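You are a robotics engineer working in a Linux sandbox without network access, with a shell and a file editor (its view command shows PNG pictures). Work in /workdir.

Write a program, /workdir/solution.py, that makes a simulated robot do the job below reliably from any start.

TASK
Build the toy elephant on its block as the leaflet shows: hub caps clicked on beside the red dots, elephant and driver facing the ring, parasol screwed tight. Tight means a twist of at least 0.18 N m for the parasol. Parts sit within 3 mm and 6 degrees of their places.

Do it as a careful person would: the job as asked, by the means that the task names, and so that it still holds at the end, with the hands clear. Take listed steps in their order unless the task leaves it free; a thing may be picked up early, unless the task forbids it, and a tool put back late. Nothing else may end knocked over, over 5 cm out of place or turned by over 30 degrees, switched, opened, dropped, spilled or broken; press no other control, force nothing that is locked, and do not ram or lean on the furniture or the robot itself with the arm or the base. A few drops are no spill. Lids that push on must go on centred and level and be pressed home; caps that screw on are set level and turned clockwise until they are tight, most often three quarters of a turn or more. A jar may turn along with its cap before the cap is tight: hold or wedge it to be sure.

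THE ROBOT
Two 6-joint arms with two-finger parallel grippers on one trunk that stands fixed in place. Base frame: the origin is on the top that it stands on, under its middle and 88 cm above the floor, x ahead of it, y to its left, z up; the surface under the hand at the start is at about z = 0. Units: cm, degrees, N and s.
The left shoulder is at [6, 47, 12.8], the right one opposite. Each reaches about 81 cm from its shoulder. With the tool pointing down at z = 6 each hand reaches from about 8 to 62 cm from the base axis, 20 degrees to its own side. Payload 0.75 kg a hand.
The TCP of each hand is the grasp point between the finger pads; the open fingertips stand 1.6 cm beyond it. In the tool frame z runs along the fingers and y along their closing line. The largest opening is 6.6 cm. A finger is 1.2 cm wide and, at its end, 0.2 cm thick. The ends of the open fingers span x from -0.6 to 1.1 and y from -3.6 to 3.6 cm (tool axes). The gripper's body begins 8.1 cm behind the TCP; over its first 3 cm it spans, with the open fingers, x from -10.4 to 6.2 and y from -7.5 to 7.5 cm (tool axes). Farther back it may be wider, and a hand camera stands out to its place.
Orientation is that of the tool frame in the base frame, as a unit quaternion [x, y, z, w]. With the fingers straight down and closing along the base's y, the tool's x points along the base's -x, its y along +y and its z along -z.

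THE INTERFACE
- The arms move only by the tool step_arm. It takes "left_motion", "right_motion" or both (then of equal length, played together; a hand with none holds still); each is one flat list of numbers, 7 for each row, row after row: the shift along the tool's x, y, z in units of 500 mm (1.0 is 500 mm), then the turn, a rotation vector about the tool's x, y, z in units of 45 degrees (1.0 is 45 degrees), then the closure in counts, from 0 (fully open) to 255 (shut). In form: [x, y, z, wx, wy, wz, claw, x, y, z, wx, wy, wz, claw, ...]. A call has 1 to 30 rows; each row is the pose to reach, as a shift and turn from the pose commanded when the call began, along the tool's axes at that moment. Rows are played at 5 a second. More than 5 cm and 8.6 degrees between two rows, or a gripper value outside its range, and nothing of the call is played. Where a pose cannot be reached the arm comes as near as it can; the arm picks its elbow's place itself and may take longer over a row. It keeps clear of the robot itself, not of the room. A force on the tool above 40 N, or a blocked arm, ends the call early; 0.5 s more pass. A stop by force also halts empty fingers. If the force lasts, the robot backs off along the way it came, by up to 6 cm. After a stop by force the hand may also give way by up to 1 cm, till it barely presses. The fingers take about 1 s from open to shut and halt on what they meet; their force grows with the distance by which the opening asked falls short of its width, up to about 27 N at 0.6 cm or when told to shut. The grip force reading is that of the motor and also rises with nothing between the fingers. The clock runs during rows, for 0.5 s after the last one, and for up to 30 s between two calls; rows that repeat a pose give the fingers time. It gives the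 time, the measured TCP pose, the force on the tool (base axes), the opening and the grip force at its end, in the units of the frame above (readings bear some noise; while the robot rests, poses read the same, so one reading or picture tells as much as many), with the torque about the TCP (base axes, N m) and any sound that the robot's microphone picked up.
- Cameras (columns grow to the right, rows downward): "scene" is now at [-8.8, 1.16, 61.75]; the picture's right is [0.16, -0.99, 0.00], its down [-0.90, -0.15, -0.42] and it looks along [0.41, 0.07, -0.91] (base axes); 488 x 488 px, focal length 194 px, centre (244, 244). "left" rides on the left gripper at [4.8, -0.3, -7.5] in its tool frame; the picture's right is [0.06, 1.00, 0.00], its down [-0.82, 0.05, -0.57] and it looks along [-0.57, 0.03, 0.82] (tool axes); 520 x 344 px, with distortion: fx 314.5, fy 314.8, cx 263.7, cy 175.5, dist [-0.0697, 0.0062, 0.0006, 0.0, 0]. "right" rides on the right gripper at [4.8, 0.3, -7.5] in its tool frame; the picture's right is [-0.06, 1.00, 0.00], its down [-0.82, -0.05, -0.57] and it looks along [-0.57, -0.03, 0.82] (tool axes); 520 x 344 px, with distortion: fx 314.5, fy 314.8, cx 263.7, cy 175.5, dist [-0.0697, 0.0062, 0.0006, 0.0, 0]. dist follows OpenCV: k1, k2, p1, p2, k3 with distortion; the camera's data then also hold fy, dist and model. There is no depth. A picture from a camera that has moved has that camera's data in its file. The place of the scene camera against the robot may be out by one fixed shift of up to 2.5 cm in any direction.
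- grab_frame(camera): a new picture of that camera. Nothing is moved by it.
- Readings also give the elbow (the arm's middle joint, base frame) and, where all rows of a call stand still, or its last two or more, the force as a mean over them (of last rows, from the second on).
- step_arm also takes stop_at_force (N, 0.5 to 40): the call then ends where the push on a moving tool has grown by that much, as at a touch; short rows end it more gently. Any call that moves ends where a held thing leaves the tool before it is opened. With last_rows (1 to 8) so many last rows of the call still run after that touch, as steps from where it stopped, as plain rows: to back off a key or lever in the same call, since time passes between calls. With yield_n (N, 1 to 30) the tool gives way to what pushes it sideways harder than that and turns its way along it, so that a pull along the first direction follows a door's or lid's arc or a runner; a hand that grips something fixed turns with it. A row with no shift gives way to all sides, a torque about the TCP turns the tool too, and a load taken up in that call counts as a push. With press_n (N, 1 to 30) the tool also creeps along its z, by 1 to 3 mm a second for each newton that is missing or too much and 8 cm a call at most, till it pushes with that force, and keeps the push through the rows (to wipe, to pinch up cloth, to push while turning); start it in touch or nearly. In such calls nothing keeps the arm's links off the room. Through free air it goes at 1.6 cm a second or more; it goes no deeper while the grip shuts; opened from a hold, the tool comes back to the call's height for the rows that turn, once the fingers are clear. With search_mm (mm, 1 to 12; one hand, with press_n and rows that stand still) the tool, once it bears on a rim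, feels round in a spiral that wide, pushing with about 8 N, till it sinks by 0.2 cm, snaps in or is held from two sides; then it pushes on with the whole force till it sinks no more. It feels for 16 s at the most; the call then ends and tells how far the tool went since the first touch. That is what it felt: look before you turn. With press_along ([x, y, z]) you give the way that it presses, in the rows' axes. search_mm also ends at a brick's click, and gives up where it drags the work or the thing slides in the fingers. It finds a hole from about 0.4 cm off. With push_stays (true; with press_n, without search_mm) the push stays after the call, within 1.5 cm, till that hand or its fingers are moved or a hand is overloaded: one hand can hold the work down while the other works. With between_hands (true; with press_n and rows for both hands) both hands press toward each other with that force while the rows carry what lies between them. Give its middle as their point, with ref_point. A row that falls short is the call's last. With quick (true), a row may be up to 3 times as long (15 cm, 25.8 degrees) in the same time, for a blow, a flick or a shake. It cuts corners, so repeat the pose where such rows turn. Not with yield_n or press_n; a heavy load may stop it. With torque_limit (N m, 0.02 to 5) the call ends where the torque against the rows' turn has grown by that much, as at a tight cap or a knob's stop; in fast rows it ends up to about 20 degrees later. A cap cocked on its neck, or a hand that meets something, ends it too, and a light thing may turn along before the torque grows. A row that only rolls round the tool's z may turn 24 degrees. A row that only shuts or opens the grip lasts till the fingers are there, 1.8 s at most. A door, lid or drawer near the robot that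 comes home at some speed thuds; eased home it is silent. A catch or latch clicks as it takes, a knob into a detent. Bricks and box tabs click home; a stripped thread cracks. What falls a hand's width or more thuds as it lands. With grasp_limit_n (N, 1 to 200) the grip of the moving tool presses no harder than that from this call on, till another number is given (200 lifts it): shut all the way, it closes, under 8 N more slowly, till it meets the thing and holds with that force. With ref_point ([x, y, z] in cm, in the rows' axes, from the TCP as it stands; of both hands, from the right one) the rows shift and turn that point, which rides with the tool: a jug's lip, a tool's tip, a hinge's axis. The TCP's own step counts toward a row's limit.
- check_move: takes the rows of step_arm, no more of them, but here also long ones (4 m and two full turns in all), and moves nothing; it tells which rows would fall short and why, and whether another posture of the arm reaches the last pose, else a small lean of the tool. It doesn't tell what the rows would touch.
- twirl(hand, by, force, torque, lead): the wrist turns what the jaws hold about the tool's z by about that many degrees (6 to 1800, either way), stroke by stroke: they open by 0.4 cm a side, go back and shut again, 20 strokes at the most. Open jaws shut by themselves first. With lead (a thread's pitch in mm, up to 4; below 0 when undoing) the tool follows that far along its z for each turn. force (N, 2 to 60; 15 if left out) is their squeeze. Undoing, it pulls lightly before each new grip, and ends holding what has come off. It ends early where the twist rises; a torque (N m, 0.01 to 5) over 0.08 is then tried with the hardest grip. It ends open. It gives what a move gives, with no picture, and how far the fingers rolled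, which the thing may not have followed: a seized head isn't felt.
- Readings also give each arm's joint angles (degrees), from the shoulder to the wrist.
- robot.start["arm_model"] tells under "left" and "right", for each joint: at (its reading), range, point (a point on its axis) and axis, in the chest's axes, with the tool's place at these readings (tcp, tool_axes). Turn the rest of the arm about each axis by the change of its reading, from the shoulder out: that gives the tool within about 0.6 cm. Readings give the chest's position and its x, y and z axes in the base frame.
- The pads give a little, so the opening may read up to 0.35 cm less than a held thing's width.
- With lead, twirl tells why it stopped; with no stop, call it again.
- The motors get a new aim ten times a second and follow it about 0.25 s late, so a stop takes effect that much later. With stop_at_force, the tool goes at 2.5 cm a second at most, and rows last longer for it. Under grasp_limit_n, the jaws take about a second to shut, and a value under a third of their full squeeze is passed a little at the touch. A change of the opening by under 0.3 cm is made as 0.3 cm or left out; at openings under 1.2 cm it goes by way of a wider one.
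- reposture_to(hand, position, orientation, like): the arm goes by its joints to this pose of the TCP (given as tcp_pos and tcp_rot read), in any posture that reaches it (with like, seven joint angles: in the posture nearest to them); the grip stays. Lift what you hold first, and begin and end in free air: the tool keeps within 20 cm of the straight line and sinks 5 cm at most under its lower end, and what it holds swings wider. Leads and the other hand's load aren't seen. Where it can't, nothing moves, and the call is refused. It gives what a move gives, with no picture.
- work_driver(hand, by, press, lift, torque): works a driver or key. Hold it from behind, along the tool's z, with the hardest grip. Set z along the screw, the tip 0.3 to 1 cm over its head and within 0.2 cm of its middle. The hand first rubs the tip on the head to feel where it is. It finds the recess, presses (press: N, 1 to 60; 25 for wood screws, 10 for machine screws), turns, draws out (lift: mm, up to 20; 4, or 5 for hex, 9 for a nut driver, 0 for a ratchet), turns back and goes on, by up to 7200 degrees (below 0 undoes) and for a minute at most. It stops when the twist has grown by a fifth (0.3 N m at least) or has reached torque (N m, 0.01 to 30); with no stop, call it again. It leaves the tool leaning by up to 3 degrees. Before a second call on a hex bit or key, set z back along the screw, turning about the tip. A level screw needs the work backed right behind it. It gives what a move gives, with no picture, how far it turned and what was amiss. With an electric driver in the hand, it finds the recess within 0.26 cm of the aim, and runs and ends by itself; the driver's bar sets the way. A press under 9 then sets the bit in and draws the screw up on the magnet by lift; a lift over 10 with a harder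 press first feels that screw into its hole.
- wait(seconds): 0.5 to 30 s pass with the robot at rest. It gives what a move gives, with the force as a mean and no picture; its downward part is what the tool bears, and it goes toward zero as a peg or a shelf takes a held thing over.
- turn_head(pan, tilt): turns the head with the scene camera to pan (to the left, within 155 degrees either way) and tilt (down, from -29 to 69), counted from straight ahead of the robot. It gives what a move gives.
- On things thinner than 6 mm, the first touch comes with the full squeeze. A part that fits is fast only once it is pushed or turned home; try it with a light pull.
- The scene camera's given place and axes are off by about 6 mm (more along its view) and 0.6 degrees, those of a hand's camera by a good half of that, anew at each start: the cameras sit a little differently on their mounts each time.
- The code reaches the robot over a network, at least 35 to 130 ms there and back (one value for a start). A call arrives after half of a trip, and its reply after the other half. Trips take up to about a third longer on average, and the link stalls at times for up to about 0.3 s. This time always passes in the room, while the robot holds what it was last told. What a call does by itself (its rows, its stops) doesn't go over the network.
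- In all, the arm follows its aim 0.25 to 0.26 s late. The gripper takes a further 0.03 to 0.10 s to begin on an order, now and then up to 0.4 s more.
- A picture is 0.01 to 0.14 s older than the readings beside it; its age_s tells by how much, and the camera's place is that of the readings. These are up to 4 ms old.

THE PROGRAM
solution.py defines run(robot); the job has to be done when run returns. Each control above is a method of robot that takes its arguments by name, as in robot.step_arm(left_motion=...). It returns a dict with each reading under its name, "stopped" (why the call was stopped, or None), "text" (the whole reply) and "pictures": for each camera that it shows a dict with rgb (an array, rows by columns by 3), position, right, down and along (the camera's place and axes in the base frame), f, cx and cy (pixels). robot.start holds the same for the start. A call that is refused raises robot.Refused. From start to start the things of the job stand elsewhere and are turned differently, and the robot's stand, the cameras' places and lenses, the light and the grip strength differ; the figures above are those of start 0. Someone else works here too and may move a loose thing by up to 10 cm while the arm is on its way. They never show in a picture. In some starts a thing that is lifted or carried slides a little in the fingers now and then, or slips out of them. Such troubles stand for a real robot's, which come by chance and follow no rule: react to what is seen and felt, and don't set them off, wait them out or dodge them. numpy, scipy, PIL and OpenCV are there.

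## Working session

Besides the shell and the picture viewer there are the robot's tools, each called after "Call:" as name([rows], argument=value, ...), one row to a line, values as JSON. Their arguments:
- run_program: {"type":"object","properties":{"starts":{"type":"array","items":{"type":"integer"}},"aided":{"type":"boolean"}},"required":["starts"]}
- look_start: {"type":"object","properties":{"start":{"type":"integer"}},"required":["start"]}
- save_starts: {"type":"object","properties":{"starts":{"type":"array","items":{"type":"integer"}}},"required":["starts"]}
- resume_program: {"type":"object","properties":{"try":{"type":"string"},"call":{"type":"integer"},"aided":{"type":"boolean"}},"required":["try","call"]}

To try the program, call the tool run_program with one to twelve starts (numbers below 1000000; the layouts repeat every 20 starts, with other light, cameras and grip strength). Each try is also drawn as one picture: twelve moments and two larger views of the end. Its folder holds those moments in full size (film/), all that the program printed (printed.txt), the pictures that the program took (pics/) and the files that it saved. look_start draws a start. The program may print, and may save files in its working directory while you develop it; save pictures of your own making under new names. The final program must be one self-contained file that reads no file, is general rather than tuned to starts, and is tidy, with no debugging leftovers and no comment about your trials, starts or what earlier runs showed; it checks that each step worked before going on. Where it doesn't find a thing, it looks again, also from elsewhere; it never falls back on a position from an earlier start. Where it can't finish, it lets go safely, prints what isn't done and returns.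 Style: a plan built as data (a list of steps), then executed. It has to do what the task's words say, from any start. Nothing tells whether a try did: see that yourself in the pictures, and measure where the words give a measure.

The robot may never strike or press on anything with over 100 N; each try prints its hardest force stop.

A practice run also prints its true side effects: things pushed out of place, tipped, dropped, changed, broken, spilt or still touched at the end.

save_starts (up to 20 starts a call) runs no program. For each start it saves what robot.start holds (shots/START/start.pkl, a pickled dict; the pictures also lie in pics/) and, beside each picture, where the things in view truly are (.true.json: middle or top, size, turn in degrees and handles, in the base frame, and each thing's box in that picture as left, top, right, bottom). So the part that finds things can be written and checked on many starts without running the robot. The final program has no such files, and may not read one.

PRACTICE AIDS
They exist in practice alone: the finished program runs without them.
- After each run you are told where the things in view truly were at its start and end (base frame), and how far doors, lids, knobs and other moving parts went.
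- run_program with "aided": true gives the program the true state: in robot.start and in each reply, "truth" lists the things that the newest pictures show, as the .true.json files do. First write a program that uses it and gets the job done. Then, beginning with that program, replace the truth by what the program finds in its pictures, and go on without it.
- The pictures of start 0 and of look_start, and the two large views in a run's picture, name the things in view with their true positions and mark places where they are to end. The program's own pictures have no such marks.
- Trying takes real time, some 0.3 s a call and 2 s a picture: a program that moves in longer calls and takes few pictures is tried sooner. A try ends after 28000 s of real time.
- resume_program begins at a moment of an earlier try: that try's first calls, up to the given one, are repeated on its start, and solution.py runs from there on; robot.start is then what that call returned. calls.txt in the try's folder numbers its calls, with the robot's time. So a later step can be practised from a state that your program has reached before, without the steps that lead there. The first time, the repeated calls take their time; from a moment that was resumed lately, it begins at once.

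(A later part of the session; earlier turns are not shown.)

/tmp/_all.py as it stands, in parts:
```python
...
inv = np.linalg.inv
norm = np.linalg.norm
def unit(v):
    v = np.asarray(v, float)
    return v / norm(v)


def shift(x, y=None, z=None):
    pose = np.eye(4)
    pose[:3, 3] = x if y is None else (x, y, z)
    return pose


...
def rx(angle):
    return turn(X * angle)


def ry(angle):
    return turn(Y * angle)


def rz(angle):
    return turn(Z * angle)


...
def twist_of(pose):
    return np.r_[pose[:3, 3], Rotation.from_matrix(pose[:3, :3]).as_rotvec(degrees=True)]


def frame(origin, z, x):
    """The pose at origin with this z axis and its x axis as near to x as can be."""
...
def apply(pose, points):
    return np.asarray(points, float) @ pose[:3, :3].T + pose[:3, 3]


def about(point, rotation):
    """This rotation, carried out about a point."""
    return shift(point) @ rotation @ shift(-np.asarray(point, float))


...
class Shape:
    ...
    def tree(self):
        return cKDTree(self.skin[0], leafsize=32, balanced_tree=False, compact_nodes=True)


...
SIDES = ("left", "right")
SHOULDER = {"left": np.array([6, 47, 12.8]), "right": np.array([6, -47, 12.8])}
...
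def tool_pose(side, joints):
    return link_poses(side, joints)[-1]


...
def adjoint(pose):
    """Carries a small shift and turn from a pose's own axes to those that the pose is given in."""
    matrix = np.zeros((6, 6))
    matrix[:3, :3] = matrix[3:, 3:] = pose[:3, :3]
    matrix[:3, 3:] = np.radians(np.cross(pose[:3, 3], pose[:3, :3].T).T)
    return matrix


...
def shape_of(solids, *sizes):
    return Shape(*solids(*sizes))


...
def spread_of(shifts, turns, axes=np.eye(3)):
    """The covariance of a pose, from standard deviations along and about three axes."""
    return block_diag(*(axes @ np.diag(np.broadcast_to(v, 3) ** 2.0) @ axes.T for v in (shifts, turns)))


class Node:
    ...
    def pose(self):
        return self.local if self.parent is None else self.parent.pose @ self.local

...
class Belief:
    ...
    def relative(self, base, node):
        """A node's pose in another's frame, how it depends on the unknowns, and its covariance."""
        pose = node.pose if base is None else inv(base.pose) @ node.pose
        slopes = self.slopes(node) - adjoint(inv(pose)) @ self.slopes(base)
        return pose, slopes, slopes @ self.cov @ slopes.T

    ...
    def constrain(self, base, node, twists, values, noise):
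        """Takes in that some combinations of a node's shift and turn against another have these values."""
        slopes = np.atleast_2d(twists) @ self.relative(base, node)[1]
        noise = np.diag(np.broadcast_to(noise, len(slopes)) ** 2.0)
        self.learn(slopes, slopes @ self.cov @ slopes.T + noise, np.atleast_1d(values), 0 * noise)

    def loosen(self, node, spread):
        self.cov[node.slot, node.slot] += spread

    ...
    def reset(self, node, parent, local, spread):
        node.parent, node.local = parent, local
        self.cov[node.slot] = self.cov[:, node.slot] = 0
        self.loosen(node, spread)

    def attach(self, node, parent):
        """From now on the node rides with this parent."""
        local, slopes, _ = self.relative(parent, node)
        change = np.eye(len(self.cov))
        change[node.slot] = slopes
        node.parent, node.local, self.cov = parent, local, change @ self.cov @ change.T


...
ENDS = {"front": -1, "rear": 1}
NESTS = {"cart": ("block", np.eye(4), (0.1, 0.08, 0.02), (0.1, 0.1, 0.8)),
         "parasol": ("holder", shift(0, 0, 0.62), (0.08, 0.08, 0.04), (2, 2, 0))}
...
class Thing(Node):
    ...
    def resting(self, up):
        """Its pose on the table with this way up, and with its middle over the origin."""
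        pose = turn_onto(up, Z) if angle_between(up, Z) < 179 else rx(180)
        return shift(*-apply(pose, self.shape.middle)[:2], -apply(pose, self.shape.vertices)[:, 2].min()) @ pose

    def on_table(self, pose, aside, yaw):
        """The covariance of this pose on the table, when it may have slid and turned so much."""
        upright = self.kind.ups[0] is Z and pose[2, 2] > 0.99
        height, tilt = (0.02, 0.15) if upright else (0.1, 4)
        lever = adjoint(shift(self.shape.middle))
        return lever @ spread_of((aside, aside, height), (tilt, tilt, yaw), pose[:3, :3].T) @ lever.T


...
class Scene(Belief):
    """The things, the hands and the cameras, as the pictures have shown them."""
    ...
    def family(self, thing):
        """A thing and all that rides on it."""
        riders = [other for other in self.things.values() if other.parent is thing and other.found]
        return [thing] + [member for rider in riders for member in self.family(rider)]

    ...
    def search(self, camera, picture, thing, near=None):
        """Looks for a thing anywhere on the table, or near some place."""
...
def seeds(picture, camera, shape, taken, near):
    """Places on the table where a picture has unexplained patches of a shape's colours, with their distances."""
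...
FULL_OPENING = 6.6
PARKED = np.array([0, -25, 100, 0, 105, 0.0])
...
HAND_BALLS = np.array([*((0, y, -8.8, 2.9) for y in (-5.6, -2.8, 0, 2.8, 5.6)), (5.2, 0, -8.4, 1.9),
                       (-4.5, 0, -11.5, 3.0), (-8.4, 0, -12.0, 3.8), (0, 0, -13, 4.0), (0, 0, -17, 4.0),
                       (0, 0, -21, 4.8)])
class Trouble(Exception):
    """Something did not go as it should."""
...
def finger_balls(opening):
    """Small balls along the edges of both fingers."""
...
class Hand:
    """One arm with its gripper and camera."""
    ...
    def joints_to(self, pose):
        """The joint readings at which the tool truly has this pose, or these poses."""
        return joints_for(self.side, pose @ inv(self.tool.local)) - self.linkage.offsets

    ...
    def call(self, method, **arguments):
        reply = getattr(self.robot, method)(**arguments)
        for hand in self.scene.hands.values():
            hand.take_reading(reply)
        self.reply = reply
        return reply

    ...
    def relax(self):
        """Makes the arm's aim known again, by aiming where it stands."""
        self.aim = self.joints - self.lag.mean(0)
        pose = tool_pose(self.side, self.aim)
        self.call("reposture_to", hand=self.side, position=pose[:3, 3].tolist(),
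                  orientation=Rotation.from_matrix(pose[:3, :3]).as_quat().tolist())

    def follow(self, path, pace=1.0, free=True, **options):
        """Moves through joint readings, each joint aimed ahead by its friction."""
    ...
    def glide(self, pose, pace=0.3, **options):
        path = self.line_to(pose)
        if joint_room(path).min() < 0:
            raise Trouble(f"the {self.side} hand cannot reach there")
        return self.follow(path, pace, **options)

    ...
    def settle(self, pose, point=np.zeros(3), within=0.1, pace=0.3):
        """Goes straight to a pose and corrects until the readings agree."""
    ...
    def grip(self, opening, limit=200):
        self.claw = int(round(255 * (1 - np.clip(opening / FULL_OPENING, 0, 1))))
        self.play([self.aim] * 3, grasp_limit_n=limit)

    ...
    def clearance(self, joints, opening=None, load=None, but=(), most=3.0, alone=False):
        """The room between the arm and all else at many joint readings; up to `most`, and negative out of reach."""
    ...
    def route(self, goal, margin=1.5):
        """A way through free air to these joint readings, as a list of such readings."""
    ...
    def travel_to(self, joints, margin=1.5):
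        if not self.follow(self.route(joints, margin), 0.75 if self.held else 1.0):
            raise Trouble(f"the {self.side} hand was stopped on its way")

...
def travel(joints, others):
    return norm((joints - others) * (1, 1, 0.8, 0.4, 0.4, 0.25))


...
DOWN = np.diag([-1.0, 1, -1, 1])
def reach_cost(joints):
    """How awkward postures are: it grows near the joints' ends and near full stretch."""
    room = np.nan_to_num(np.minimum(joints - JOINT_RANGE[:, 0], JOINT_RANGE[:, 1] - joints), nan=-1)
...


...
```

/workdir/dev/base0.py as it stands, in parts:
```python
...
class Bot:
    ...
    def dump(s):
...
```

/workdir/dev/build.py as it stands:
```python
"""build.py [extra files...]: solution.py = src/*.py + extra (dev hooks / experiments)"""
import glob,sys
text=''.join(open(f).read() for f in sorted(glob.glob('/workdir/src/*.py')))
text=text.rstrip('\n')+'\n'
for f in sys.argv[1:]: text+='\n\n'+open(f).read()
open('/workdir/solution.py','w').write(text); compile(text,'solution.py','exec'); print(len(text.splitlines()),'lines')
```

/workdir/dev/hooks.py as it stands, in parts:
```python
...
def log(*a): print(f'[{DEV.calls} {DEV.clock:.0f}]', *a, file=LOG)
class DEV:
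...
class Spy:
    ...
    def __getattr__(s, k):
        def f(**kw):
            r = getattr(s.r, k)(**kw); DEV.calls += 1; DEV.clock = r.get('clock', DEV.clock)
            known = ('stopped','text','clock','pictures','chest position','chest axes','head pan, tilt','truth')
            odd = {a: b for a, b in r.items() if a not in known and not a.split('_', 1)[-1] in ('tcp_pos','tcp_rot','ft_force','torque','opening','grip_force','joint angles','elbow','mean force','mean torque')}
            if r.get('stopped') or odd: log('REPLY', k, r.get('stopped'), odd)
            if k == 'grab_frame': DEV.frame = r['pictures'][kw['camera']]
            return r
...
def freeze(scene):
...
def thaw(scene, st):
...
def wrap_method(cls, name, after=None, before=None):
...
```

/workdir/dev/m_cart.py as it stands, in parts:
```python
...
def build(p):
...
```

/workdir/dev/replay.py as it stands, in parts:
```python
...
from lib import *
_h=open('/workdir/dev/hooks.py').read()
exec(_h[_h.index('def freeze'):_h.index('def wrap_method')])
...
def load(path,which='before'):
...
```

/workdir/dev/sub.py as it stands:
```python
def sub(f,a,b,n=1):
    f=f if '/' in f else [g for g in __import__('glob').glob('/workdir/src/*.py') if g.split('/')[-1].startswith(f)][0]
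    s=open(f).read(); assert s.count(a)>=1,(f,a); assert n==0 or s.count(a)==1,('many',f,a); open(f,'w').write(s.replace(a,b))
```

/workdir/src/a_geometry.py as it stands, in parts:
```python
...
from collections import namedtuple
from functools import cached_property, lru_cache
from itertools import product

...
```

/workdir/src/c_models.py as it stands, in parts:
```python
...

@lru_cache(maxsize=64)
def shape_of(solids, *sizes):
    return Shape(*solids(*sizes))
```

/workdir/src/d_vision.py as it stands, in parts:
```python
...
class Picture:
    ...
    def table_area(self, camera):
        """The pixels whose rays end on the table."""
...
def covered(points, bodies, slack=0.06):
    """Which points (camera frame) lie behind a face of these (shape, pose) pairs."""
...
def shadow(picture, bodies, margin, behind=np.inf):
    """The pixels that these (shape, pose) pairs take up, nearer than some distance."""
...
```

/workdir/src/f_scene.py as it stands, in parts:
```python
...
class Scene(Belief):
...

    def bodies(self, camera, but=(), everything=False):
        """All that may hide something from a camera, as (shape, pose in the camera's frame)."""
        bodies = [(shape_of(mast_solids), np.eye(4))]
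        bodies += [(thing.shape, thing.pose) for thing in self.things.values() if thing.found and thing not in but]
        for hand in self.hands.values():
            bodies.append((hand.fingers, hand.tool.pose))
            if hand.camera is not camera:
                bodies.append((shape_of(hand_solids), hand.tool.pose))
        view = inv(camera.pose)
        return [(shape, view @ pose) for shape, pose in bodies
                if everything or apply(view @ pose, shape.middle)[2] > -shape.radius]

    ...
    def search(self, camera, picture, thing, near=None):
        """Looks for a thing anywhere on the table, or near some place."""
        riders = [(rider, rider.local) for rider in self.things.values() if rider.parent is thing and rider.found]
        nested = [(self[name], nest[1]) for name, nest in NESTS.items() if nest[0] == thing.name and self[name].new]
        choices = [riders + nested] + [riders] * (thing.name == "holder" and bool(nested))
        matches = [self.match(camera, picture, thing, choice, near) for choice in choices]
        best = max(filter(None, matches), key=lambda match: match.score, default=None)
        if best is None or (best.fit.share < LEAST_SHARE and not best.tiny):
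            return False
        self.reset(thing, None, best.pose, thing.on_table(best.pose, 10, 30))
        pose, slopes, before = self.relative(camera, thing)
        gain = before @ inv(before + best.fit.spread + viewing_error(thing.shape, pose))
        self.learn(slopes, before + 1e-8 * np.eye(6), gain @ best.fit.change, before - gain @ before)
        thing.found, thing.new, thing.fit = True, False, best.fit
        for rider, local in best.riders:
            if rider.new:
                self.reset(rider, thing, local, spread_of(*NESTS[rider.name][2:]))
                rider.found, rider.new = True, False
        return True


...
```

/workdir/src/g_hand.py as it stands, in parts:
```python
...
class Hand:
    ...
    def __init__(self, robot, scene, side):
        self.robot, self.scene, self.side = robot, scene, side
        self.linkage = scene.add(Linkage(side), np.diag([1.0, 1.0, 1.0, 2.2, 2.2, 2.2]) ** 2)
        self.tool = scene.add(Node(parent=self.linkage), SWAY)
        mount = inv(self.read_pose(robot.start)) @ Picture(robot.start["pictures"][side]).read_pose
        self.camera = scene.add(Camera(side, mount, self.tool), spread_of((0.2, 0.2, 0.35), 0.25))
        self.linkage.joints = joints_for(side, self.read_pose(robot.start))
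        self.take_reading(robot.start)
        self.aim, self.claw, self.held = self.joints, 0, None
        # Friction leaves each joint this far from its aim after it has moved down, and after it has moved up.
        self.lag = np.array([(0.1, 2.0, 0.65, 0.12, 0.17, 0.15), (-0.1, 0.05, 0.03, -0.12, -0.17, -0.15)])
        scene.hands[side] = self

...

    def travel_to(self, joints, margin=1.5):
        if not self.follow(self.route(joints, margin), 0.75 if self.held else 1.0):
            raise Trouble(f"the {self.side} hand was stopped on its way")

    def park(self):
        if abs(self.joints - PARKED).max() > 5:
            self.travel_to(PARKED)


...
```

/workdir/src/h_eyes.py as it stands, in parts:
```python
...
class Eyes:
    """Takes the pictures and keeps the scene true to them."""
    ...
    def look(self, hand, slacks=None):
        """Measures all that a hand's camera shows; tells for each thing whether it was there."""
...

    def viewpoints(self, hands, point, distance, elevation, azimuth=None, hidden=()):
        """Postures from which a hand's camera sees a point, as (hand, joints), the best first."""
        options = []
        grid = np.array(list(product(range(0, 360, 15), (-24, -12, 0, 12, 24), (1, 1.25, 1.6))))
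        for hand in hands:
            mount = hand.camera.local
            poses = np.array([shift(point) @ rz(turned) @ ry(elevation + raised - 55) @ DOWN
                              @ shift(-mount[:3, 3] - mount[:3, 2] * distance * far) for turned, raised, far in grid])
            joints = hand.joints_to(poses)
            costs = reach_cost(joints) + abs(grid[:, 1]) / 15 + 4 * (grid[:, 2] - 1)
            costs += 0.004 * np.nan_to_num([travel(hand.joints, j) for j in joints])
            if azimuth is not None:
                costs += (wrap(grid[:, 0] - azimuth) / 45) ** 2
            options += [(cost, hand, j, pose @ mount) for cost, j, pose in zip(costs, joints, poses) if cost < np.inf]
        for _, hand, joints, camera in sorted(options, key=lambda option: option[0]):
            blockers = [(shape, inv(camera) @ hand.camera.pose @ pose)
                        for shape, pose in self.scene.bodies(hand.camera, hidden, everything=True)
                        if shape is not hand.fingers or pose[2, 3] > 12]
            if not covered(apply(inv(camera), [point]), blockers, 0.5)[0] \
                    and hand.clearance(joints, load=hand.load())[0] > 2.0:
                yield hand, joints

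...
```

```bash
cd /workdir && cat > src/i_grips.py <<'EOF'
# ---------------------------------------------------------------- ways to hold a part

# The fingers close on `middle` along the part's y axis, turned about z by `facing`, at `depth` beyond the TCP.
# The tool points along the part's -z axis and then leans about the closing line, at best by `lean`.
Pinch = namedtuple("Pinch", "middle facing width depth lean leans")
PINCHES = {
    "axle": [Pinch((0, 0, 0), 0, 4.76, 0.9, -120, (-170, -80))],
    "wheel": [Pinch((0, 0, 0), 0, 4.76, 0.9, 60, (10, 90))],
    "cap": [Pinch((0, 0, 0.7), 0, 1.6, 1.2, 60, (10, 90))],
    "elephant": [Pinch((-0.3, 0, 5.5), facing, 4.92, 0.7, 0, (-70, 70)) for facing in (0, 180)],
    "saddle": [Pinch((0, 0, -1.5), 0, 5.6, 1.0, -10, (-130, 130))],
    "seat": [Pinch((0, 0, 1.86), 0, 4.16, 0.9, -10, (-140, 140))],
    "driver": [Pinch((0, 0, 0.75), facing, 1.75, 1.3, 0, (-110, 110)) for facing in (0, 180)],
    "parasol": [Pinch((0, 0, 5.2), 0, 4.8, 0.9, -10, (-120, 120))],
}
Grip = namedtuple("Grip", "pose middle width cost")
Hold = namedtuple("Hold", "cost hand grip turned")
STAND_OFF = 4.0


def grips_of(part):
    """The ways to hold a part, each with the tool's pose in the part's frame."""
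    return [Grip(shift(pinch.middle) @ rz(pinch.facing) @ ry(lean) @ DOWN @ shift(-0.3, 0, -depth),
                 np.array(pinch.middle, float), pinch.width, abs(lean - pinch.lean) / 25 + 3 * (depth - pinch.depth))
            for pinch in PINCHES[part.name.split()[-1]] for depth in {pinch.depth, 1.35}
            for lean in range(pinch.leans[0], pinch.leans[1] + 1, 10)]


def look_alikes(part):
    """The turns that leave a part looking the same."""
    turns = [rz(angle) for angle in np.arange(0, 360, 360 / (part.kind.spins or 36))]
    return np.array(turns + [rx(180) @ turned for turned in turns if part.name.endswith("wheel")])


def hold_costs(hand, part, pose, tools, width, way, but=()):
    """How awkward these tool poses are on a part at some pose, if it comes or goes by this shift."""
    tools = pose @ tools
    joints = hand.joints_to(tools)
    costs = reach_cost(joints)
    for other in (shift(way) @ tools, tools @ shift(0, 0, -STAND_OFF)):
        others = hand.joints_to(other)
        costs = np.maximum(costs, reach_cost(others)) + np.where(abs(others - joints).max(-1) < 45, 0, np.inf)
    reached = costs < np.inf
    if reached.any():
        room = hand.clearance(joints[reached], min(width + 1.0, FULL_OPENING), but=[part, *but], most=1.0, alone=True)
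        costs[reached] += np.where(room > 0.06, 4 * (1 - room) ** 3, np.inf)
    return costs


def grip_costs(hand, part, pose, way):
    """The cost of each grip on a part at some pose, for each of the part's look-alike turns."""
    grips = grips_of(part)
    tools = look_alikes(part) @ np.array([grip.pose for grip in grips])[:, None]
    return hold_costs(hand, part, pose, tools, grips[0].width, way)


def best_hold(part, pick_costs, place_costs):
    """The best hand and grip, given each hand's costs where the part lies and where it is to go."""
    grips, holds = grips_of(part), []
    for hand, costs in pick_costs.items():
        totals = costs.min(1) + place_costs[hand].min(1) + [grip.cost for grip in grips]
        best = totals.argmin()
        holds.append(Hold(totals[best], hand, grips[best], look_alikes(part)[costs[best].argmin()]))
    return min(holds, key=lambda hold: hold.cost)
EOF
cat > /tmp/t.py <<'EOF'
exec(open('/workdir/dev/replay.py').read())
sc,L,R,eyes,cam,p,d=load(f'runs/012_start12/looks/103.pkl','after')
SE={'front axle':('cart',shift(-4.42,3.7,-1.35)@rx(90),-Y,8.35),'rear axle':('cart',shift(4.42,3.7,-1.35)@rx(90),-Y,8.35)}
for e in ENDS: SE[e+' wheel']=(e+' axle',shift(0,0,7.42),-Z,1.95)
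for e in ENDS: SE[e+' cap']=(e+' axle',shift(0,0,7.97),-Z,0.9)
SE.update(elephant=('cart',shift(.19,0,0),-Z,.5),saddle=('elephant',shift(0,0,7.83),-Z,1.52),seat=('elephant',shift(0,0,8.06),-Z,1.29),driver=('elephant',shift(-4.83,0,8.4),-Z,.68),parasol=('elephant',shift(0,0,8.36),-Z,1.0))
for n,(b,seat,way,tr) in SE.items():
    part=sc[n]; t0=time.time(); base=sc[b]
    pick={h:grip_costs(h,part,part.pose,4*Z) for h in (L,R)}
    place={h:grip_costs(h,part,base.pose@seat,-base.pose[:3,:3]@way*(tr+2)) for h in (L,R)}
    h=best_hold(part,pick,place)
    print(n,'%.1fs'%(time.time()-t0),'cost %.1f'%h.cost,h.hand.side,'gc %.1f'%h.grip.cost,'lean',round(np.degrees(np.arctan2(-h.grip.pose[0,2],-h.grip.pose[2,2]))),'pick',[round(pick[k].min(),1) for k in pick],'place',[round(place[k].min(),1) for k in pick])
    sc.reset(part,base,seat,spread_of(.01,.1))
EOF
python3 /tmp/t.py
```

```text
front axle 0.2s cost 4.7 left gc 0.4 lean -110 pick [np.float64(0.6), np.float64(1.1)] place [np.float64(3.1), np.float64(inf)]
rear axle 0.1s cost 1.4 left gc 0.4 lean -110 pick [np.float64(0.0), np.float64(0.1)] place [np.float64(0.4), np.float64(inf)]
front wheel 0.3s cost 0.7 right gc 0.4 lean 70 pick [np.float64(2.7), np.float64(0.0)] place [np.float64(5.7), np.float64(0.0)]
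rear wheel 0.3s cost 1.5 right gc 0.8 lean 80 pick [np.float64(5.1), np.float64(0.0)] place [np.float64(inf), np.float64(0.2)]
front cap 0.1s cost 0.4 right gc 0.0 lean 60 pick [np.float64(inf), np.float64(0.0)] place [np.float64(inf), np.float64(0.1)]
rear cap 0.1s cost 0.9 right gc 0.0 lean 60 pick [np.float64(inf), np.float64(0.0)] place [np.float64(inf), np.float64(0.2)]
elephant 0.0s cost inf left gc 2.8 lean -70 pick [np.float64(0.0), np.float64(0.3)] place [np.float64(inf), np.float64(0.0)]
saddle 0.0s cost inf left gc 4.8 lean -130 pick [np.float64(0.0), np.float64(inf)] place [np.float64(inf), np.float64(0.0)]
seat 0.4s cost 0.8 left gc 0.8 lean -30 pick [np.float64(0.0), np.float64(inf)] place [np.float64(0.0), np.float64(0.0)]
driver 0.0s cost 2.1 right gc 1.0 lean -20 pick [np.float64(inf), np.float64(1.0)] place [np.float64(inf), np.float64(0.1)]
parasol 0.2s cost 0.1 right gc 0.0 lean -10 pick [np.float64(inf), np.float64(0.0)] place [np.float64(0.0), np.float64(0.0)]
```

```bash
cd /workdir && python3 - <<'EOF'
exec(open('/workdir/dev/sub.py').read())
sub('i_','''    return [Grip(shift(pinch.middle) @ rz(pinch.facing) @ ry(lean) @ DOWN @ shift(-0.3, 0, -depth),
                 np.array(pinch.middle, float), pinch.width, abs(lean - pinch.lean) / 25 + 3 * (depth - pinch.depth))
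            for pinch in PINCHES[part.name.split()[-1]] for depth in {pinch.depth, 1.35}
            for lean in range(pinch.leans[0], pinch.leans[1] + 1, 10)]
''','''    grips = [Grip(shift(pinch.middle) @ rz(pinch.facing) @ ry(lean) @ DOWN @ shift(-0.3, 0, -depth),
                  np.array(pinch.middle, float), pinch.width, abs(lean - pinch.lean) / 25 + 3 * (depth - pinch.depth))
             for pinch in PINCHES[part.name.split()[-1]] for depth in sorted({pinch.depth, 1.35})
             for lean in range(pinch.leans[0], pinch.leans[1] + 1, 10)]
    balls = np.vstack([HAND_BALLS, finger_balls(grips[0].width + 0.6)])
    return [grip for grip in grips if (part.shape.tree.query(apply(grip.pose, balls[:, :3]))[0] > balls[:, 3]).all()]
''')
sub('i_','def grips_of(part):','@lru_cache\ndef grips_of(part):')
sub('i_','def look_alikes(part):','@lru_cache\ndef look_alikes(part):')
sub('f_','''    def bodies(self, camera''','''    def forget(self, thing):
        """Takes a thing, and all that it holds, as no longer found."""
        for member in self.family(thing):
            member.found = member.confirmed = False
            member.new |= member is not thing

    def bodies(self, camera''')
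sub('f_','''        riders = [(rider, rider.local) for rider in self.things.values() if rider.parent is thing and rider.found]
        nested = [(self[name], nest[1]) for name, nest in NESTS.items() if nest[0] == thing.name and self[name].new]
        choices = [riders + nested] + [riders] * (thing.name == "holder" and bool(nested))
''','''        nested = [(self[name], nest[1]) for name, nest in NESTS.items()
                  if nest[0] == thing.name and (self[name].new or self[name].parent is thing)]
        choices = [nested] + [[]] * (thing.name == "holder" and bool(nested))
''')
sub('f_','''        for rider, local in best.riders:
            if rider.new:
                self.reset(rider, thing, local, spread_of(*NESTS[rider.name][2:]))
                rider.found, rider.new = True, False
''','''        for rider, _ in nested:
            rider.found, rider.new, rider.parent = False, True, None
        for rider, local in best.riders:
            self.reset(rider, thing, local, spread_of(*NESTS[rider.name][2:]))
            rider.found, rider.new = True, False
''')
sub('f_','''            member.found = member.confirmed = False
            member.new |= member is not thing
''','''            member.found = member.confirmed = False
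''')
s=open('src/h_eyes.py').read()
a=s.index('    def viewpoints(')
s=s[:a]+'''    def viewpoints(self, hands, point, distance, elevation, across, hidden):
        """Postures from which a hand's camera sees a point, as (hand, joints), the best first."""
        options = []
        grid = np.array(list(product(range(0, 360, 15), (-24, -12, 0, 12, 24), (1, 1.25, 1.6))))
        for hand in hands:
            mount = hand.camera.local
            poses = np.array([shift(point) @ rz(turned) @ ry(elevation + raised - 55) @ DOWN
                              @ shift(-mount[:3, 3] - mount[:3, 2] * distance * far) for turned, raised, far in grid])
            joints = hand.joints_to(poses)
            costs = reach_cost(joints) + abs(grid[:, 1]) / 15 + 4 * (grid[:, 2] - 1)
            costs += 0.004 * np.nan_to_num([travel(hand.joints, j) for j in joints])
            costs += 5 * ((poses @ mount)[:, :3, 2] @ across) ** 2
            options += [(cost, hand, j, pose @ mount) for cost, j, pose in zip(costs, joints, poses) if cost < np.inf]
        for _, hand, joints, camera in sorted(options, key=lambda option: option[0]):
            blockers = [(shape, inv(camera) @ hand.camera.pose @ pose)
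                        for shape, pose in self.scene.bodies(hand.camera, hidden, everything=True)
                        if shape is not hand.fingers or pose[2, 3] > 12]
            if not covered(apply(inv(camera), [point]), blockers, 0.5)[0] and hand.clearance(joints)[0] > 2.0:
                yield hand, joints

    def go_and_see(self, point, distance, elevation, across=np.zeros(3), hidden=(), hands=None):
        """Brings a free hand's camera to bear on a point, if it can across some direction; gives that hand."""
        free = [hand for hand in hands or self.hands if not hand.held]
        for hand, joints in islice(self.viewpoints(free, point, distance, elevation, across, hidden), 6):
            with suppress(Trouble):
                hand.travel_to(joints, 2.0, opening=FULL_OPENING)
                return hand
        return None

    def overview(self, tilt=58):
        """A picture of the whole table, with the hands out of the way."""
        for hand in self.hands:
            hand.park()
        if abs(self.hands[0].reply["head pan, tilt"] - np.array([0, tilt])).max() > 2:
            self.hands[0].call("turn_head", pan=0, tilt=tilt)
        return self.picture(self.head)

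    def confirm(self, thing):
        """Has a close look at where a thing should be, and for it round about."""
        view = dict(point=thing.middle, distance=19 + thing.shape.radius, elevation=55, hidden=self.scene.family(thing))
        nearest = min(self.hands, key=lambda hand: norm(SHOULDER[hand.side] - thing.middle))
        nearest.other.park()
        hand = self.go_and_see(**view, hands=[nearest])
        if not hand:
            nearest.park()
            hand = self.go_and_see(**view)
        thing.confirmed = False
        if hand:
            self.look(hand, {thing: thing.on_table(thing.pose, 0.5, 10)})
            if not thing.confirmed and self.scene.search(hand.camera, self.last, thing):
                self.look(hand)
        if not thing.confirmed:
            self.scene.forget(thing)
        return thing.confirmed

    def survey(self):
        """Finds everything on the table."""
        scene = self.scene
        picture = self.overview()
        loose = [thing for thing in scene.things.values() if thing.name not in NESTS or thing.name == "parasol"]
        for thing in loose:
            if not thing.found:
                scene.search(self.head, picture, thing)
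        for thing in sorted(loose[1:], key=lambda thing: thing.middle[1]):
            if thing.found and not thing.confirmed and thing.parent is None:
                self.confirm(thing)
        for thing in loose:
            if not thing.found:
                self.hunt(thing)

    def hunt(self, thing):
        """Looks for a thing that is not where it was, from the head and then with the hands."""
        scene, last_place = self.scene, None if thing.new else thing.middle
        scene.forget(thing)
        picture = self.overview()
        if scene.search(self.head, picture, thing) and (thing.name == "leaflet" or self.confirm(thing)):
            return
        taken = shadow(picture, scene.bodies(self.head), 1) | ~picture.table_area(self.head.pose)
        places = [place for place, _ in seeds(picture, self.head.pose, thing.shape, taken, None)][:3]
        grid = [np.array([x, y, 0.0]) for x in (10, 27, 44) for y in range(-38, 39, 19) if np.hypot(x, y) > 12]
        if last_place is not None:
            places = [last_place * (1, 1, 0), *places]
            grid.sort(key=lambda place: norm(place - last_place))
        for place in places + grid:
            nearest = min(self.hands, key=lambda hand: norm(SHOULDER[hand.side] - place))
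            nearest.other.park()
            hand = self.go_and_see(place + Z, 30, 70, hands=[nearest])
            if hand:
                self.look(hand)
                if scene.search(hand.camera, self.last, thing) and self.confirm(thing):
                    return
        raise Trouble(f"the {thing.name} is nowhere to be seen")


'''
open('src/h_eyes.py','w').write(s)
sub('a_','from functools import cached_property, lru_cache\nfrom itertools import product','from contextlib import suppress\nfrom functools import cached_property, lru_cache\nfrom itertools import islice, product')
sub('g_','''    def travel_to(self, joints, margin=1.5):
        if not self.follow(self.route(joints, margin), 0.75 if self.held else 1.0):
            raise Trouble(f"the {self.side} hand was stopped on its way")

    def park(self):
        if abs(self.joints - PARKED).max() > 5:
            self.travel_to(PARKED)
''','''    def travel_to(self, joints, margin=1.5, opening=None):
        if not self.follow(self.route(joints, margin), 0.75 if self.held else 1.0):
            raise Trouble(f"the {self.side} hand was stopped on its way")
        if opening is not None and abs(opening - self.opening) > 0.3:
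            self.grip(opening)

    def park(self):
        if abs(self.joints - PARKED).max() > 5:
            self.travel_to(PARKED)

    def widest_opening(self, pose, width, but):
        """The widest opening round a part with which the fingers keep clear at a pose."""
        openings = [min(width + gap, FULL_OPENING) for gap in (6, 2.6, 1.6, 1.0, 0.7)]
        rooms = np.array([self.clearance(self.joints_to(pose), opening, but=but, alone=True)[0] for opening in openings])
        return openings[np.argmax(rooms >= min(0.45, rooms[:-1].max() - 0.02))]
''')
EOF
cat > src/j_job.py <<'EOF'
# ---------------------------------------------------------------- fetching and fitting the parts

# A part goes to `seat` on `base`, the last `travel` cm along `way` (both in the base's frame); `tip` enters first.
Step = namedtuple("Step", "part base seat way travel tip")
SLIDE = spread_of(0.3, 6)
CREEP = spread_of(0.015, 0.15)
CART_PLAY = spread_of((0.06, 0.06, 0.01), (0.1, 0.1, 0.7))


class Builder:
    def __init__(self, robot):
        self.scene = Scene()
        self.hands = [Hand(robot, self.scene, side) for side in SIDES]
        self.eyes = Eyes(robot, self.scene)

    # ------------------------------------------------------------ taking and letting go

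    def place_costs(self, step):
        part, base = self.scene[step.part], self.scene[step.base]
        way_out = base.pose[:3, :3] @ step.way * -(step.travel + 2)
        return {hand: grip_costs(hand, part, base.pose @ step.seat, way_out) for hand in self.hands}

    def table_costs(self, part, pose):
        return {hand: grip_costs(hand, part, pose, 4 * Z) for hand in self.hands}

    def fetch(self, step):
        """Takes a part in a grip with which it can be fitted; gives the hand."""
        part, place_costs = self.scene[step.part], self.place_costs(step)
        for _ in range(4):
            pick_costs = self.table_costs(part, part.pose)
            hold = best_hold(part, pick_costs, place_costs)
            if hold.cost < 7:
                return self.pick(part, hold)
            relay, first, pose = self.plan_relay(part, pick_costs, place_costs)
            if hold.cost < relay + 5:
                return self.pick(part, hold)
            if relay == np.inf:
                break
            self.put_down(self.pick(part, first), pose)
        raise Trouble(f"no hand finds a grip on the {part.name}")

    def free_places(self, part):
        """Places on the table with room round them, where both hands work well."""
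        places = np.array(list(product(np.arange(8, 42, 2.0), np.arange(-22, 23, 2.0), [2])))
        bodies = [(shape_of(mast_solids), np.eye(4))]
        bodies += [(thing.shape, thing.pose) for thing in self.scene.things.values() if thing.found and thing is not part]
        room = np.min([shape.tree.query(apply(inv(pose), places))[0] for shape, pose in bodies], 0)
        room -= part.shape.radius
        worth = np.minimum(room, 6) - 0.25 * np.max([norm(places - place, axis=1) for place in SHOULDER.values()], 0)
        chosen = []
        for k in np.argsort(-worth):
            if room[k] > 1.5 and len(chosen) < 4 and all(norm(places[k] - place) > 9 for place in chosen):
                chosen.append(places[k])
        return chosen

    def plan_relay(self, part, pick_costs, place_costs):
        """Where to put a part down so that it can be taken anew: the cost, the first hold, and the pose."""
        options = [(np.inf, None, None)]
        for rank, up in enumerate(part.kind.ups):
            spins = part.kind.spins if abs(up[2]) == 1 else 1
            for place, yaw in product(self.free_places(part), np.arange(0, 360 / spins, 30) if spins else [0]):
                pose = shift(*place[:2], 0) @ rz(yaw) @ part.resting(up)
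                costs = self.table_costs(part, pose)
                first = best_hold(part, pick_costs, costs)
                options.append((first.cost + best_hold(part, costs, place_costs).cost + 2 * rank, first, pose))
            if min(option[0] for option in options) < 8:
                break
        return min(options, key=lambda option: option[0])

    def see(self, hand, part):
        """Makes sure by a look that a part still lies where it did."""
        seen = self.eyes.look(hand, {part: spread_of(0.4, 5)})
        if seen.get(part) is False:
            raise Trouble(f"the {part.name} is not where it was")

    def pick(self, part, hold):
        scene, hand, grip = self.scene, hold.hand, hold.grip

        def grasp(back=0.0):
            return part.pose @ hold.turned @ grip.pose @ shift(0, 0, -back)

        hand.other.park()
        hand.travel_to(hand.joints_to(grasp(STAND_OFF + 2)), opening=FULL_OPENING)
        self.see(hand, part)
        hand.settle(grasp(2.5), within=0.3)
        self.see(hand, part)
        hand.grip(hand.widest_opening(grasp(), grip.width, [part]))
        hand.settle(grasp(), within=0.15, pace=0.2)
        self.see(hand, part)
        hand.settle(grasp(), within=0.1, pace=0.2)
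        hand.grip(0)
        if abs(hand.opening - grip.width) > 0.45:
            raise Trouble(f"the fingers missed the {part.name}")
        scene.attach(part, hand.tool)
        hand.held, hand.width = part, hand.opening
        self.jostle(part, grip.middle, spread_of(0.1, 2.5))
        middle = apply(hold.turned, grip.middle)
        across = part.local[1, :3]
        scene.constrain(hand.tool, part, np.r_[across, np.radians(np.cross(middle, across))],
                        -apply(part.local, middle)[1], 0.05)
        hand.glide(shift(0, 0, 3.5) @ hand.tool.pose, 0.25)
        self.watch(hand)
        return hand

    def jostle(self, thing, point, spread):
        """Allows for a thing having moved about one of its points."""
        lever = adjoint(shift(point))
        self.scene.loosen(thing, lever @ spread @ lever.T)

    def watch(self, hand, *observers):
        """Measures the held part and all round it, with this hand's camera and others."""
        part = hand.held
        if abs(hand.opening - hand.width) > 0.5:
            raise Trouble(f"the {part.name} has left the fingers")
        lever = adjoint(shift(apply(inv(part.local), (0.3, 0, 1))))
        self.scene.loosen(part, lever @ CREEP @ lever.T)
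        for viewer in (hand, *filter(None, observers)):
            self.eyes.look(viewer, {part: lever @ SLIDE @ lever.T})

    def let_go(self, hand, base=None):
        part = hand.held
        hand.relax()
        opening = hand.widest_opening(hand.tool.pose, hand.opening, [])
        self.scene.attach(part, base)
        hand.held = None
        hand.grip(opening)
        hand.glide(hand.tool.pose @ shift(0, 0, -STAND_OFF), 0.25)

    def best_turn(self, hand, pose, way):
        """Of the held part's look-alike turns, the one with which it best comes to a pose."""
        part = hand.held
        costs = hold_costs(hand, part, pose, look_alikes(part) @ inv(part.local), hand.opening, way)
        if costs.min() == np.inf:
            raise Trouble(f"the {hand.side} hand cannot bring the {part.name} there in this grip")
        return look_alikes(part)[costs.argmin()]

    def put_down(self, hand, pose):
        part = hand.held
        pose = pose @ self.best_turn(hand, pose, 4 * Z)
        hand.travel_to(hand.joints_to(shift(0, 0, 3) @ pose @ inv(part.local)))
        self.watch(hand)
        hand.settle(shift(0, 0, 0.5) @ pose @ inv(part.local), within=0.2)
        hand.glide(shift(0, 0, -0.1) @ pose @ inv(part.local), 0.1)
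        self.let_go(hand)
        pose = shift(0, 0, -apply(part.pose, part.shape.vertices)[:, 2].min()) @ part.pose
        self.scene.reset(part, None, pose, part.on_table(pose, 0.5, 6) + spread_of(0.05, 2))
        self.see(hand, part)

    # ------------------------------------------------------------ fitting

    def misfit(self, step):
        """How far a part has yet to go, how far its tip is off that line, and by how much it leans."""
        part, base = self.scene[step.part], self.scene[step.base]
        pose = inv(base.pose) @ part.pose
        alike = min(look_alikes(part), key=lambda turned: norm(twist_of(inv(step.seat @ turned) @ pose)[3:]))
        off = apply(step.seat, step.tip) - apply(pose @ inv(alike), step.tip)
        lean = twist_of(inv(step.seat) @ pose @ inv(alike))[3:]
        return off @ step.way, norm(off - step.way * (off @ step.way)), norm(lean[:2 + bool(part.kind.spins)])

    def mate(self, hand, step):
        part, base = hand.held, self.scene[step.base]
        seat = step.seat @ self.best_turn(hand, base.pose @ step.seat, base.pose[:3, :3] @ step.way * -(step.travel + 2))

        def tool(left):
            return base.pose @ shift(-step.way * left) @ seat @ inv(part.local)

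        def tip():
            return apply(part.local @ inv(seat) @ step.seat, step.tip)

        hand.travel_to(hand.joints_to(tool(step.travel + 2.5)), 1.2)
        self.watch(hand)
        hand.settle(tool(step.travel + 0.9), tip(), 0.2)
        self.watch(hand)
        entry = apply(base.pose @ shift(-step.way * step.travel) @ step.seat, step.tip)
        observer = self.eyes.go_and_see(entry, 17, 45, unit(entry - hand.camera.pose[:3, 3]), [part, base])
        self.watch(hand, observer)
        for _ in range(5):
            hand.settle(tool(step.travel + 0.3), tip(), 0.08, 0.15)
            self.watch(hand, observer)
            left = step.travel
            while left > 0:
                left = max(left - (1.0 if left == step.travel else 3.7), -0.1)
                hand.glide(tool(left), 0.12)
                self.scene.loosen(self.scene["cart"], CART_PLAY)
                self.watch(hand, observer)
                if self.misfit(step)[0] > max(left, 0) + 0.25:
                    break
            else:
                return
        raise Trouble(f"the {part.name} does not go in")

    def fit(self, step):
        hand = self.fetch(step)
        self.mate(hand, step)
        self.let_go(hand, self.scene[step.base])
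        part = self.scene[step.part]
        self.scene.loosen(part, spread_of(0.08, 1))
        self.eyes.look(hand, {part: SLIDE})


EOF
cat > src/k_plan.py <<'EOF'
# ---------------------------------------------------------------- the plan

PLAN = [
    *(Step(f"{end} axle", "cart", shift(4.42 * sign, 3.7, -1.35) @ rx(90), -Y, 8.35, (0, 0, 8.87))
      for end, sign in ENDS.items()),
    *(Step(f"{end} wheel", f"{end} axle", shift(0, 0, 7.42), -Z, 1.95, (0, 0, -0.5)) for end in ENDS),
    *(Step(f"{end} cap", f"{end} axle", shift(0, 0, 7.97), -Z, 0.9, (0, 0, 0)) for end in ENDS),
    Step("elephant", "cart", shift(0.19, 0, 0), -Z, 0.5, (0, 0, -0.5)),
    Step("saddle", "elephant", shift(0, 0, 7.83), -Z, 1.52, (0, 0, 0)),
    Step("seat", "elephant", shift(0, 0, 8.06), -Z, 1.29, (0, 0, 0)),
    Step("driver", "elephant", shift(-4.83, 0, 8.4), -Z, 0.68, (0, 0, 0)),
    Step("parasol", "elephant", shift(0, 0, 8.36), -Z, 1.0, (0, 0, 0)),
]
EOF
cat > dev/x_job.py <<'EOF'
def _mis(b, step):
    p, base = b.scene[step.part], b.scene[step.base]
    pose = inv(base.pose) @ p.pose
    alike = min(look_alikes(p), key=lambda t: norm(twist_of(inv(step.seat @ t) @ pose)[3:]))
    off = apply(pose @ inv(alike), step.tip) - apply(step.seat, step.tip)
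    _, _, cov = b.scene.relative(base, p)
    J = pose[:3, :3] @ adjoint(shift(-apply(inv(alike), step.tip)))[:3]
    return 'tip', off, 'sd', np.sqrt(np.diag(J @ cov @ J.T)), 'rot', step.seat[:3,:3] @ twist_of(inv(step.seat) @ pose @ inv(alike))[3:]
def _after_look(self, seen, b, hand, slacks=None, **k):
    st = DEV.step
    if st and DEV.job.scene[st.part].found and norm(DEV.job.scene[st.part].pose[:3,3] - (DEV.job.scene[st.base].pose @ st.seat)[:3,3]) < st.travel + 4:
        log('   ', *_mis(DEV.job, st))
wrap_method(Eyes, 'look', _after_look)
def _after_follow(self, r, b, path, pace=1.0, free=True, **k):
    log('move', self.side, 'rows/pace', pace, 'err', (tool_pose(self.side, self.joints) - tool_pose(self.side, path[-1]))[:3, 3], 'at', self.tool.pose[:3, 3], 'F', self.force, 'op %.2f' % self.opening, *(['local', twist_of(self.held.local)] if self.held and 0 else []))
wrap_method(Hand, 'follow', _after_follow)
wrap_method(Hand, 'grip', lambda self, r, b, opening, *a, **k: log('grip', self.side, '%.2f ->' % opening, self.opening, self.reply[self.side + '_grip_force']))
wrap_method(Builder, 'pick', None, lambda self, part, hold: log('PICK', part.name, hold.hand.side, 'cost %.1f' % hold.cost, 'lean', round(np.degrees(np.arctan2(-hold.grip.pose[0,2], -hold.grip.pose[2,2]))), 'z', (part.pose @ hold.turned @ hold.grip.pose)[:3, 2]))
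def save_state(b, k):
    os.makedirs('states', exist_ok=True)
    pickle.dump(dict(scene=freeze(b.scene), start=DEV.start, k=k, calls=DEV.calls, eyes=b.eyes.finger_looks, reply={h.side: {a: v for a, v in h.reply.items() if a != 'pictures'} for h in b.hands}), open(f'states/{k}.pkl', 'wb'))
    log('STATE', k)
def begin(robot):
    robot = Spy(robot); DEV.step = None
    if RESUME:
        st = pickle.load(open(RESUME, 'rb')); robot.start = st['start']; DEV.calls = st['calls']
    DEV.start = robot.start
    b = DEV.job = Builder(robot)
    if RESUME:
        thaw(b.scene, st['scene']); b.eyes.finger_looks = st['eyes']
        for h in b.hands: h.reply = st['reply'][h.side]
        return b, st['k']
    for h in b.hands: h.relax()
    b.eyes.survey()
    return b, 0
def run(robot):
    try:
        b, first = begin(robot)
        for k in range(first, LAST):
            save_state(b, k); DEV.step = PLAN[k]
            if k in SKIP: continue
            b.fit(PLAN[k]); print(PLAN[k].part, np.round(b.misfit(PLAN[k]), 2), 'call', DEV.calls)
        save_state(b, LAST)
    except Exception:
        log(traceback.format_exc()); print(traceback.format_exc()[-300:])
EOF
cat > dev/mk.py <<'EOF'
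"""mk.py last [resume=run_dir:k] [skip=..] [extra files]"""
import sys,subprocess,pickle
last=int(sys.argv[1]); res=None; skip=[]; extra=[]
for a in sys.argv[2:]:
    if a.startswith('resume='):
        d,k=a[7:].split(':'); res=f'/workdir/runs/{d}/states/{k}.pkl'; print('resume',d,'call',pickle.load(open(res,'rb'))['calls'])
    elif a.startswith('skip='): skip=list(map(int,a[5:].split(',')))
    else: extra.append(a)
open('/tmp/cfg.py','w').write(f'LAST={last}\nRESUME={res!r}\nSKIP={skip}\n')
subprocess.run(['python3','dev/build.py','dev/hooks.py','/tmp/cfg.py','dev/x_job.py',*extra])
EOF
python3 - <<'EOF'
exec(open('/workdir/dev/sub.py').read())
sub('dev/hooks.py',"""'chest axes','head pan, tilt','truth')""","""'chest axes','head pan, tilt','truth','taken')""")
sub('dev/hooks.py',"""if a not in known and not""","""if a not in known and 'joints allow' not in a and not""")
sub('g_','self.aim, self.claw, self.held = self.joints, 0, None','self.aim, self.claw, self.held, self.width = self.joints, 0, None, 0')
EOF
python3 dev/mk.py 4
```

```text
1867 lines
```

Call:
run_program(starts=[3])

```text
start 3: the program ran to its end; ended at 159 s after 88 calls; force stops 2, the hardest at 40 N; side effects: te axle0 is still touched; picture: runs/013_start3/film.png
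truly, at the start (base frame, cm): wheeled axle middle [23.4, 18.5, 3.0], turned 90.0 degrees; spoked wheel middle [12.5, -11.9, 3.0], turned 20.0 degrees; wheeled axle middle [30.2, 18.5, 3.0], turned 90.0 degrees; spoked wheel middle [18.9, -9.6, 3.0], turned 20.0 degrees; brass elephant middle [40.2, 15.6, 5.0], turned 2.0 degrees; red saddle middle [30.5, 34.1, 1.7], turned 0.0 degrees; round seat middle [3.5, 15.1, 1.0], turned -113.0 degrees; elephant driver middle [35.7, -12.4, 2.0], turned 102.0 degrees; parasol middle [24.8, -30.8, 2.4], turned 17.0 degrees; toy cart middle [31.7, 3.0, 4.7], turned -90.0 degrees; axle rest middle [26.8, 18.7, 1.6], turned -90.0 degrees; wheel rack middle [16.8, -13.6, 1.2], turned -70.0 degrees; toy elephant leaflet middle [55.5, 8.9, 13.3], turned -90.0 degrees; parasol block middle [41.6, -22.0, 1.0], turned -90.0 degrees
truly, at the end (base frame, cm): wheeled axle middle [28.2, 4.1, 4.4], turned 174.0 degrees; spoked wheel middle [12.5, -11.9, 3.0], turned 20.0 degrees; wheeled axle middle [30.9, 18.9, 3.0], turned 3.0 degrees; spoked wheel middle [18.9, -9.6, 3.0], turned 20.0 degrees; brass elephant middle [40.2, 15.6, 5.0], turned 2.0 degrees; red saddle middle [30.5, 34.1, 1.7], turned 0.0 degrees; round seat middle [3.5, 15.1, 1.0], turned -113.0 degrees; elephant driver middle [35.7, -12.4, 2.0], turned 102.0 degrees; red hub cap middle [21.1, -15.5, 3.0], turned 20.0 degrees; parasol middle [24.8, -30.8, 2.4], turned 17.0 degrees; toy cart middle [31.8, 2.9, 4.7], turned -87.0 degrees; axle rest middle [27.5, 19.1, 1.6], turned -88.0 degrees; wheel rack middle [16.8, -13.6, 1.2], turned -70.0 degrees; toy elephant leaflet middle [55.5, 8.9, 13.3], turned -90.0 degrees
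**kw); DEV.calls += 1; DEV.clock = r.get('clock', DEV.clock)
           ~~~~~~~~~~~~^^
Refused: it found no way there; nothing moved
```

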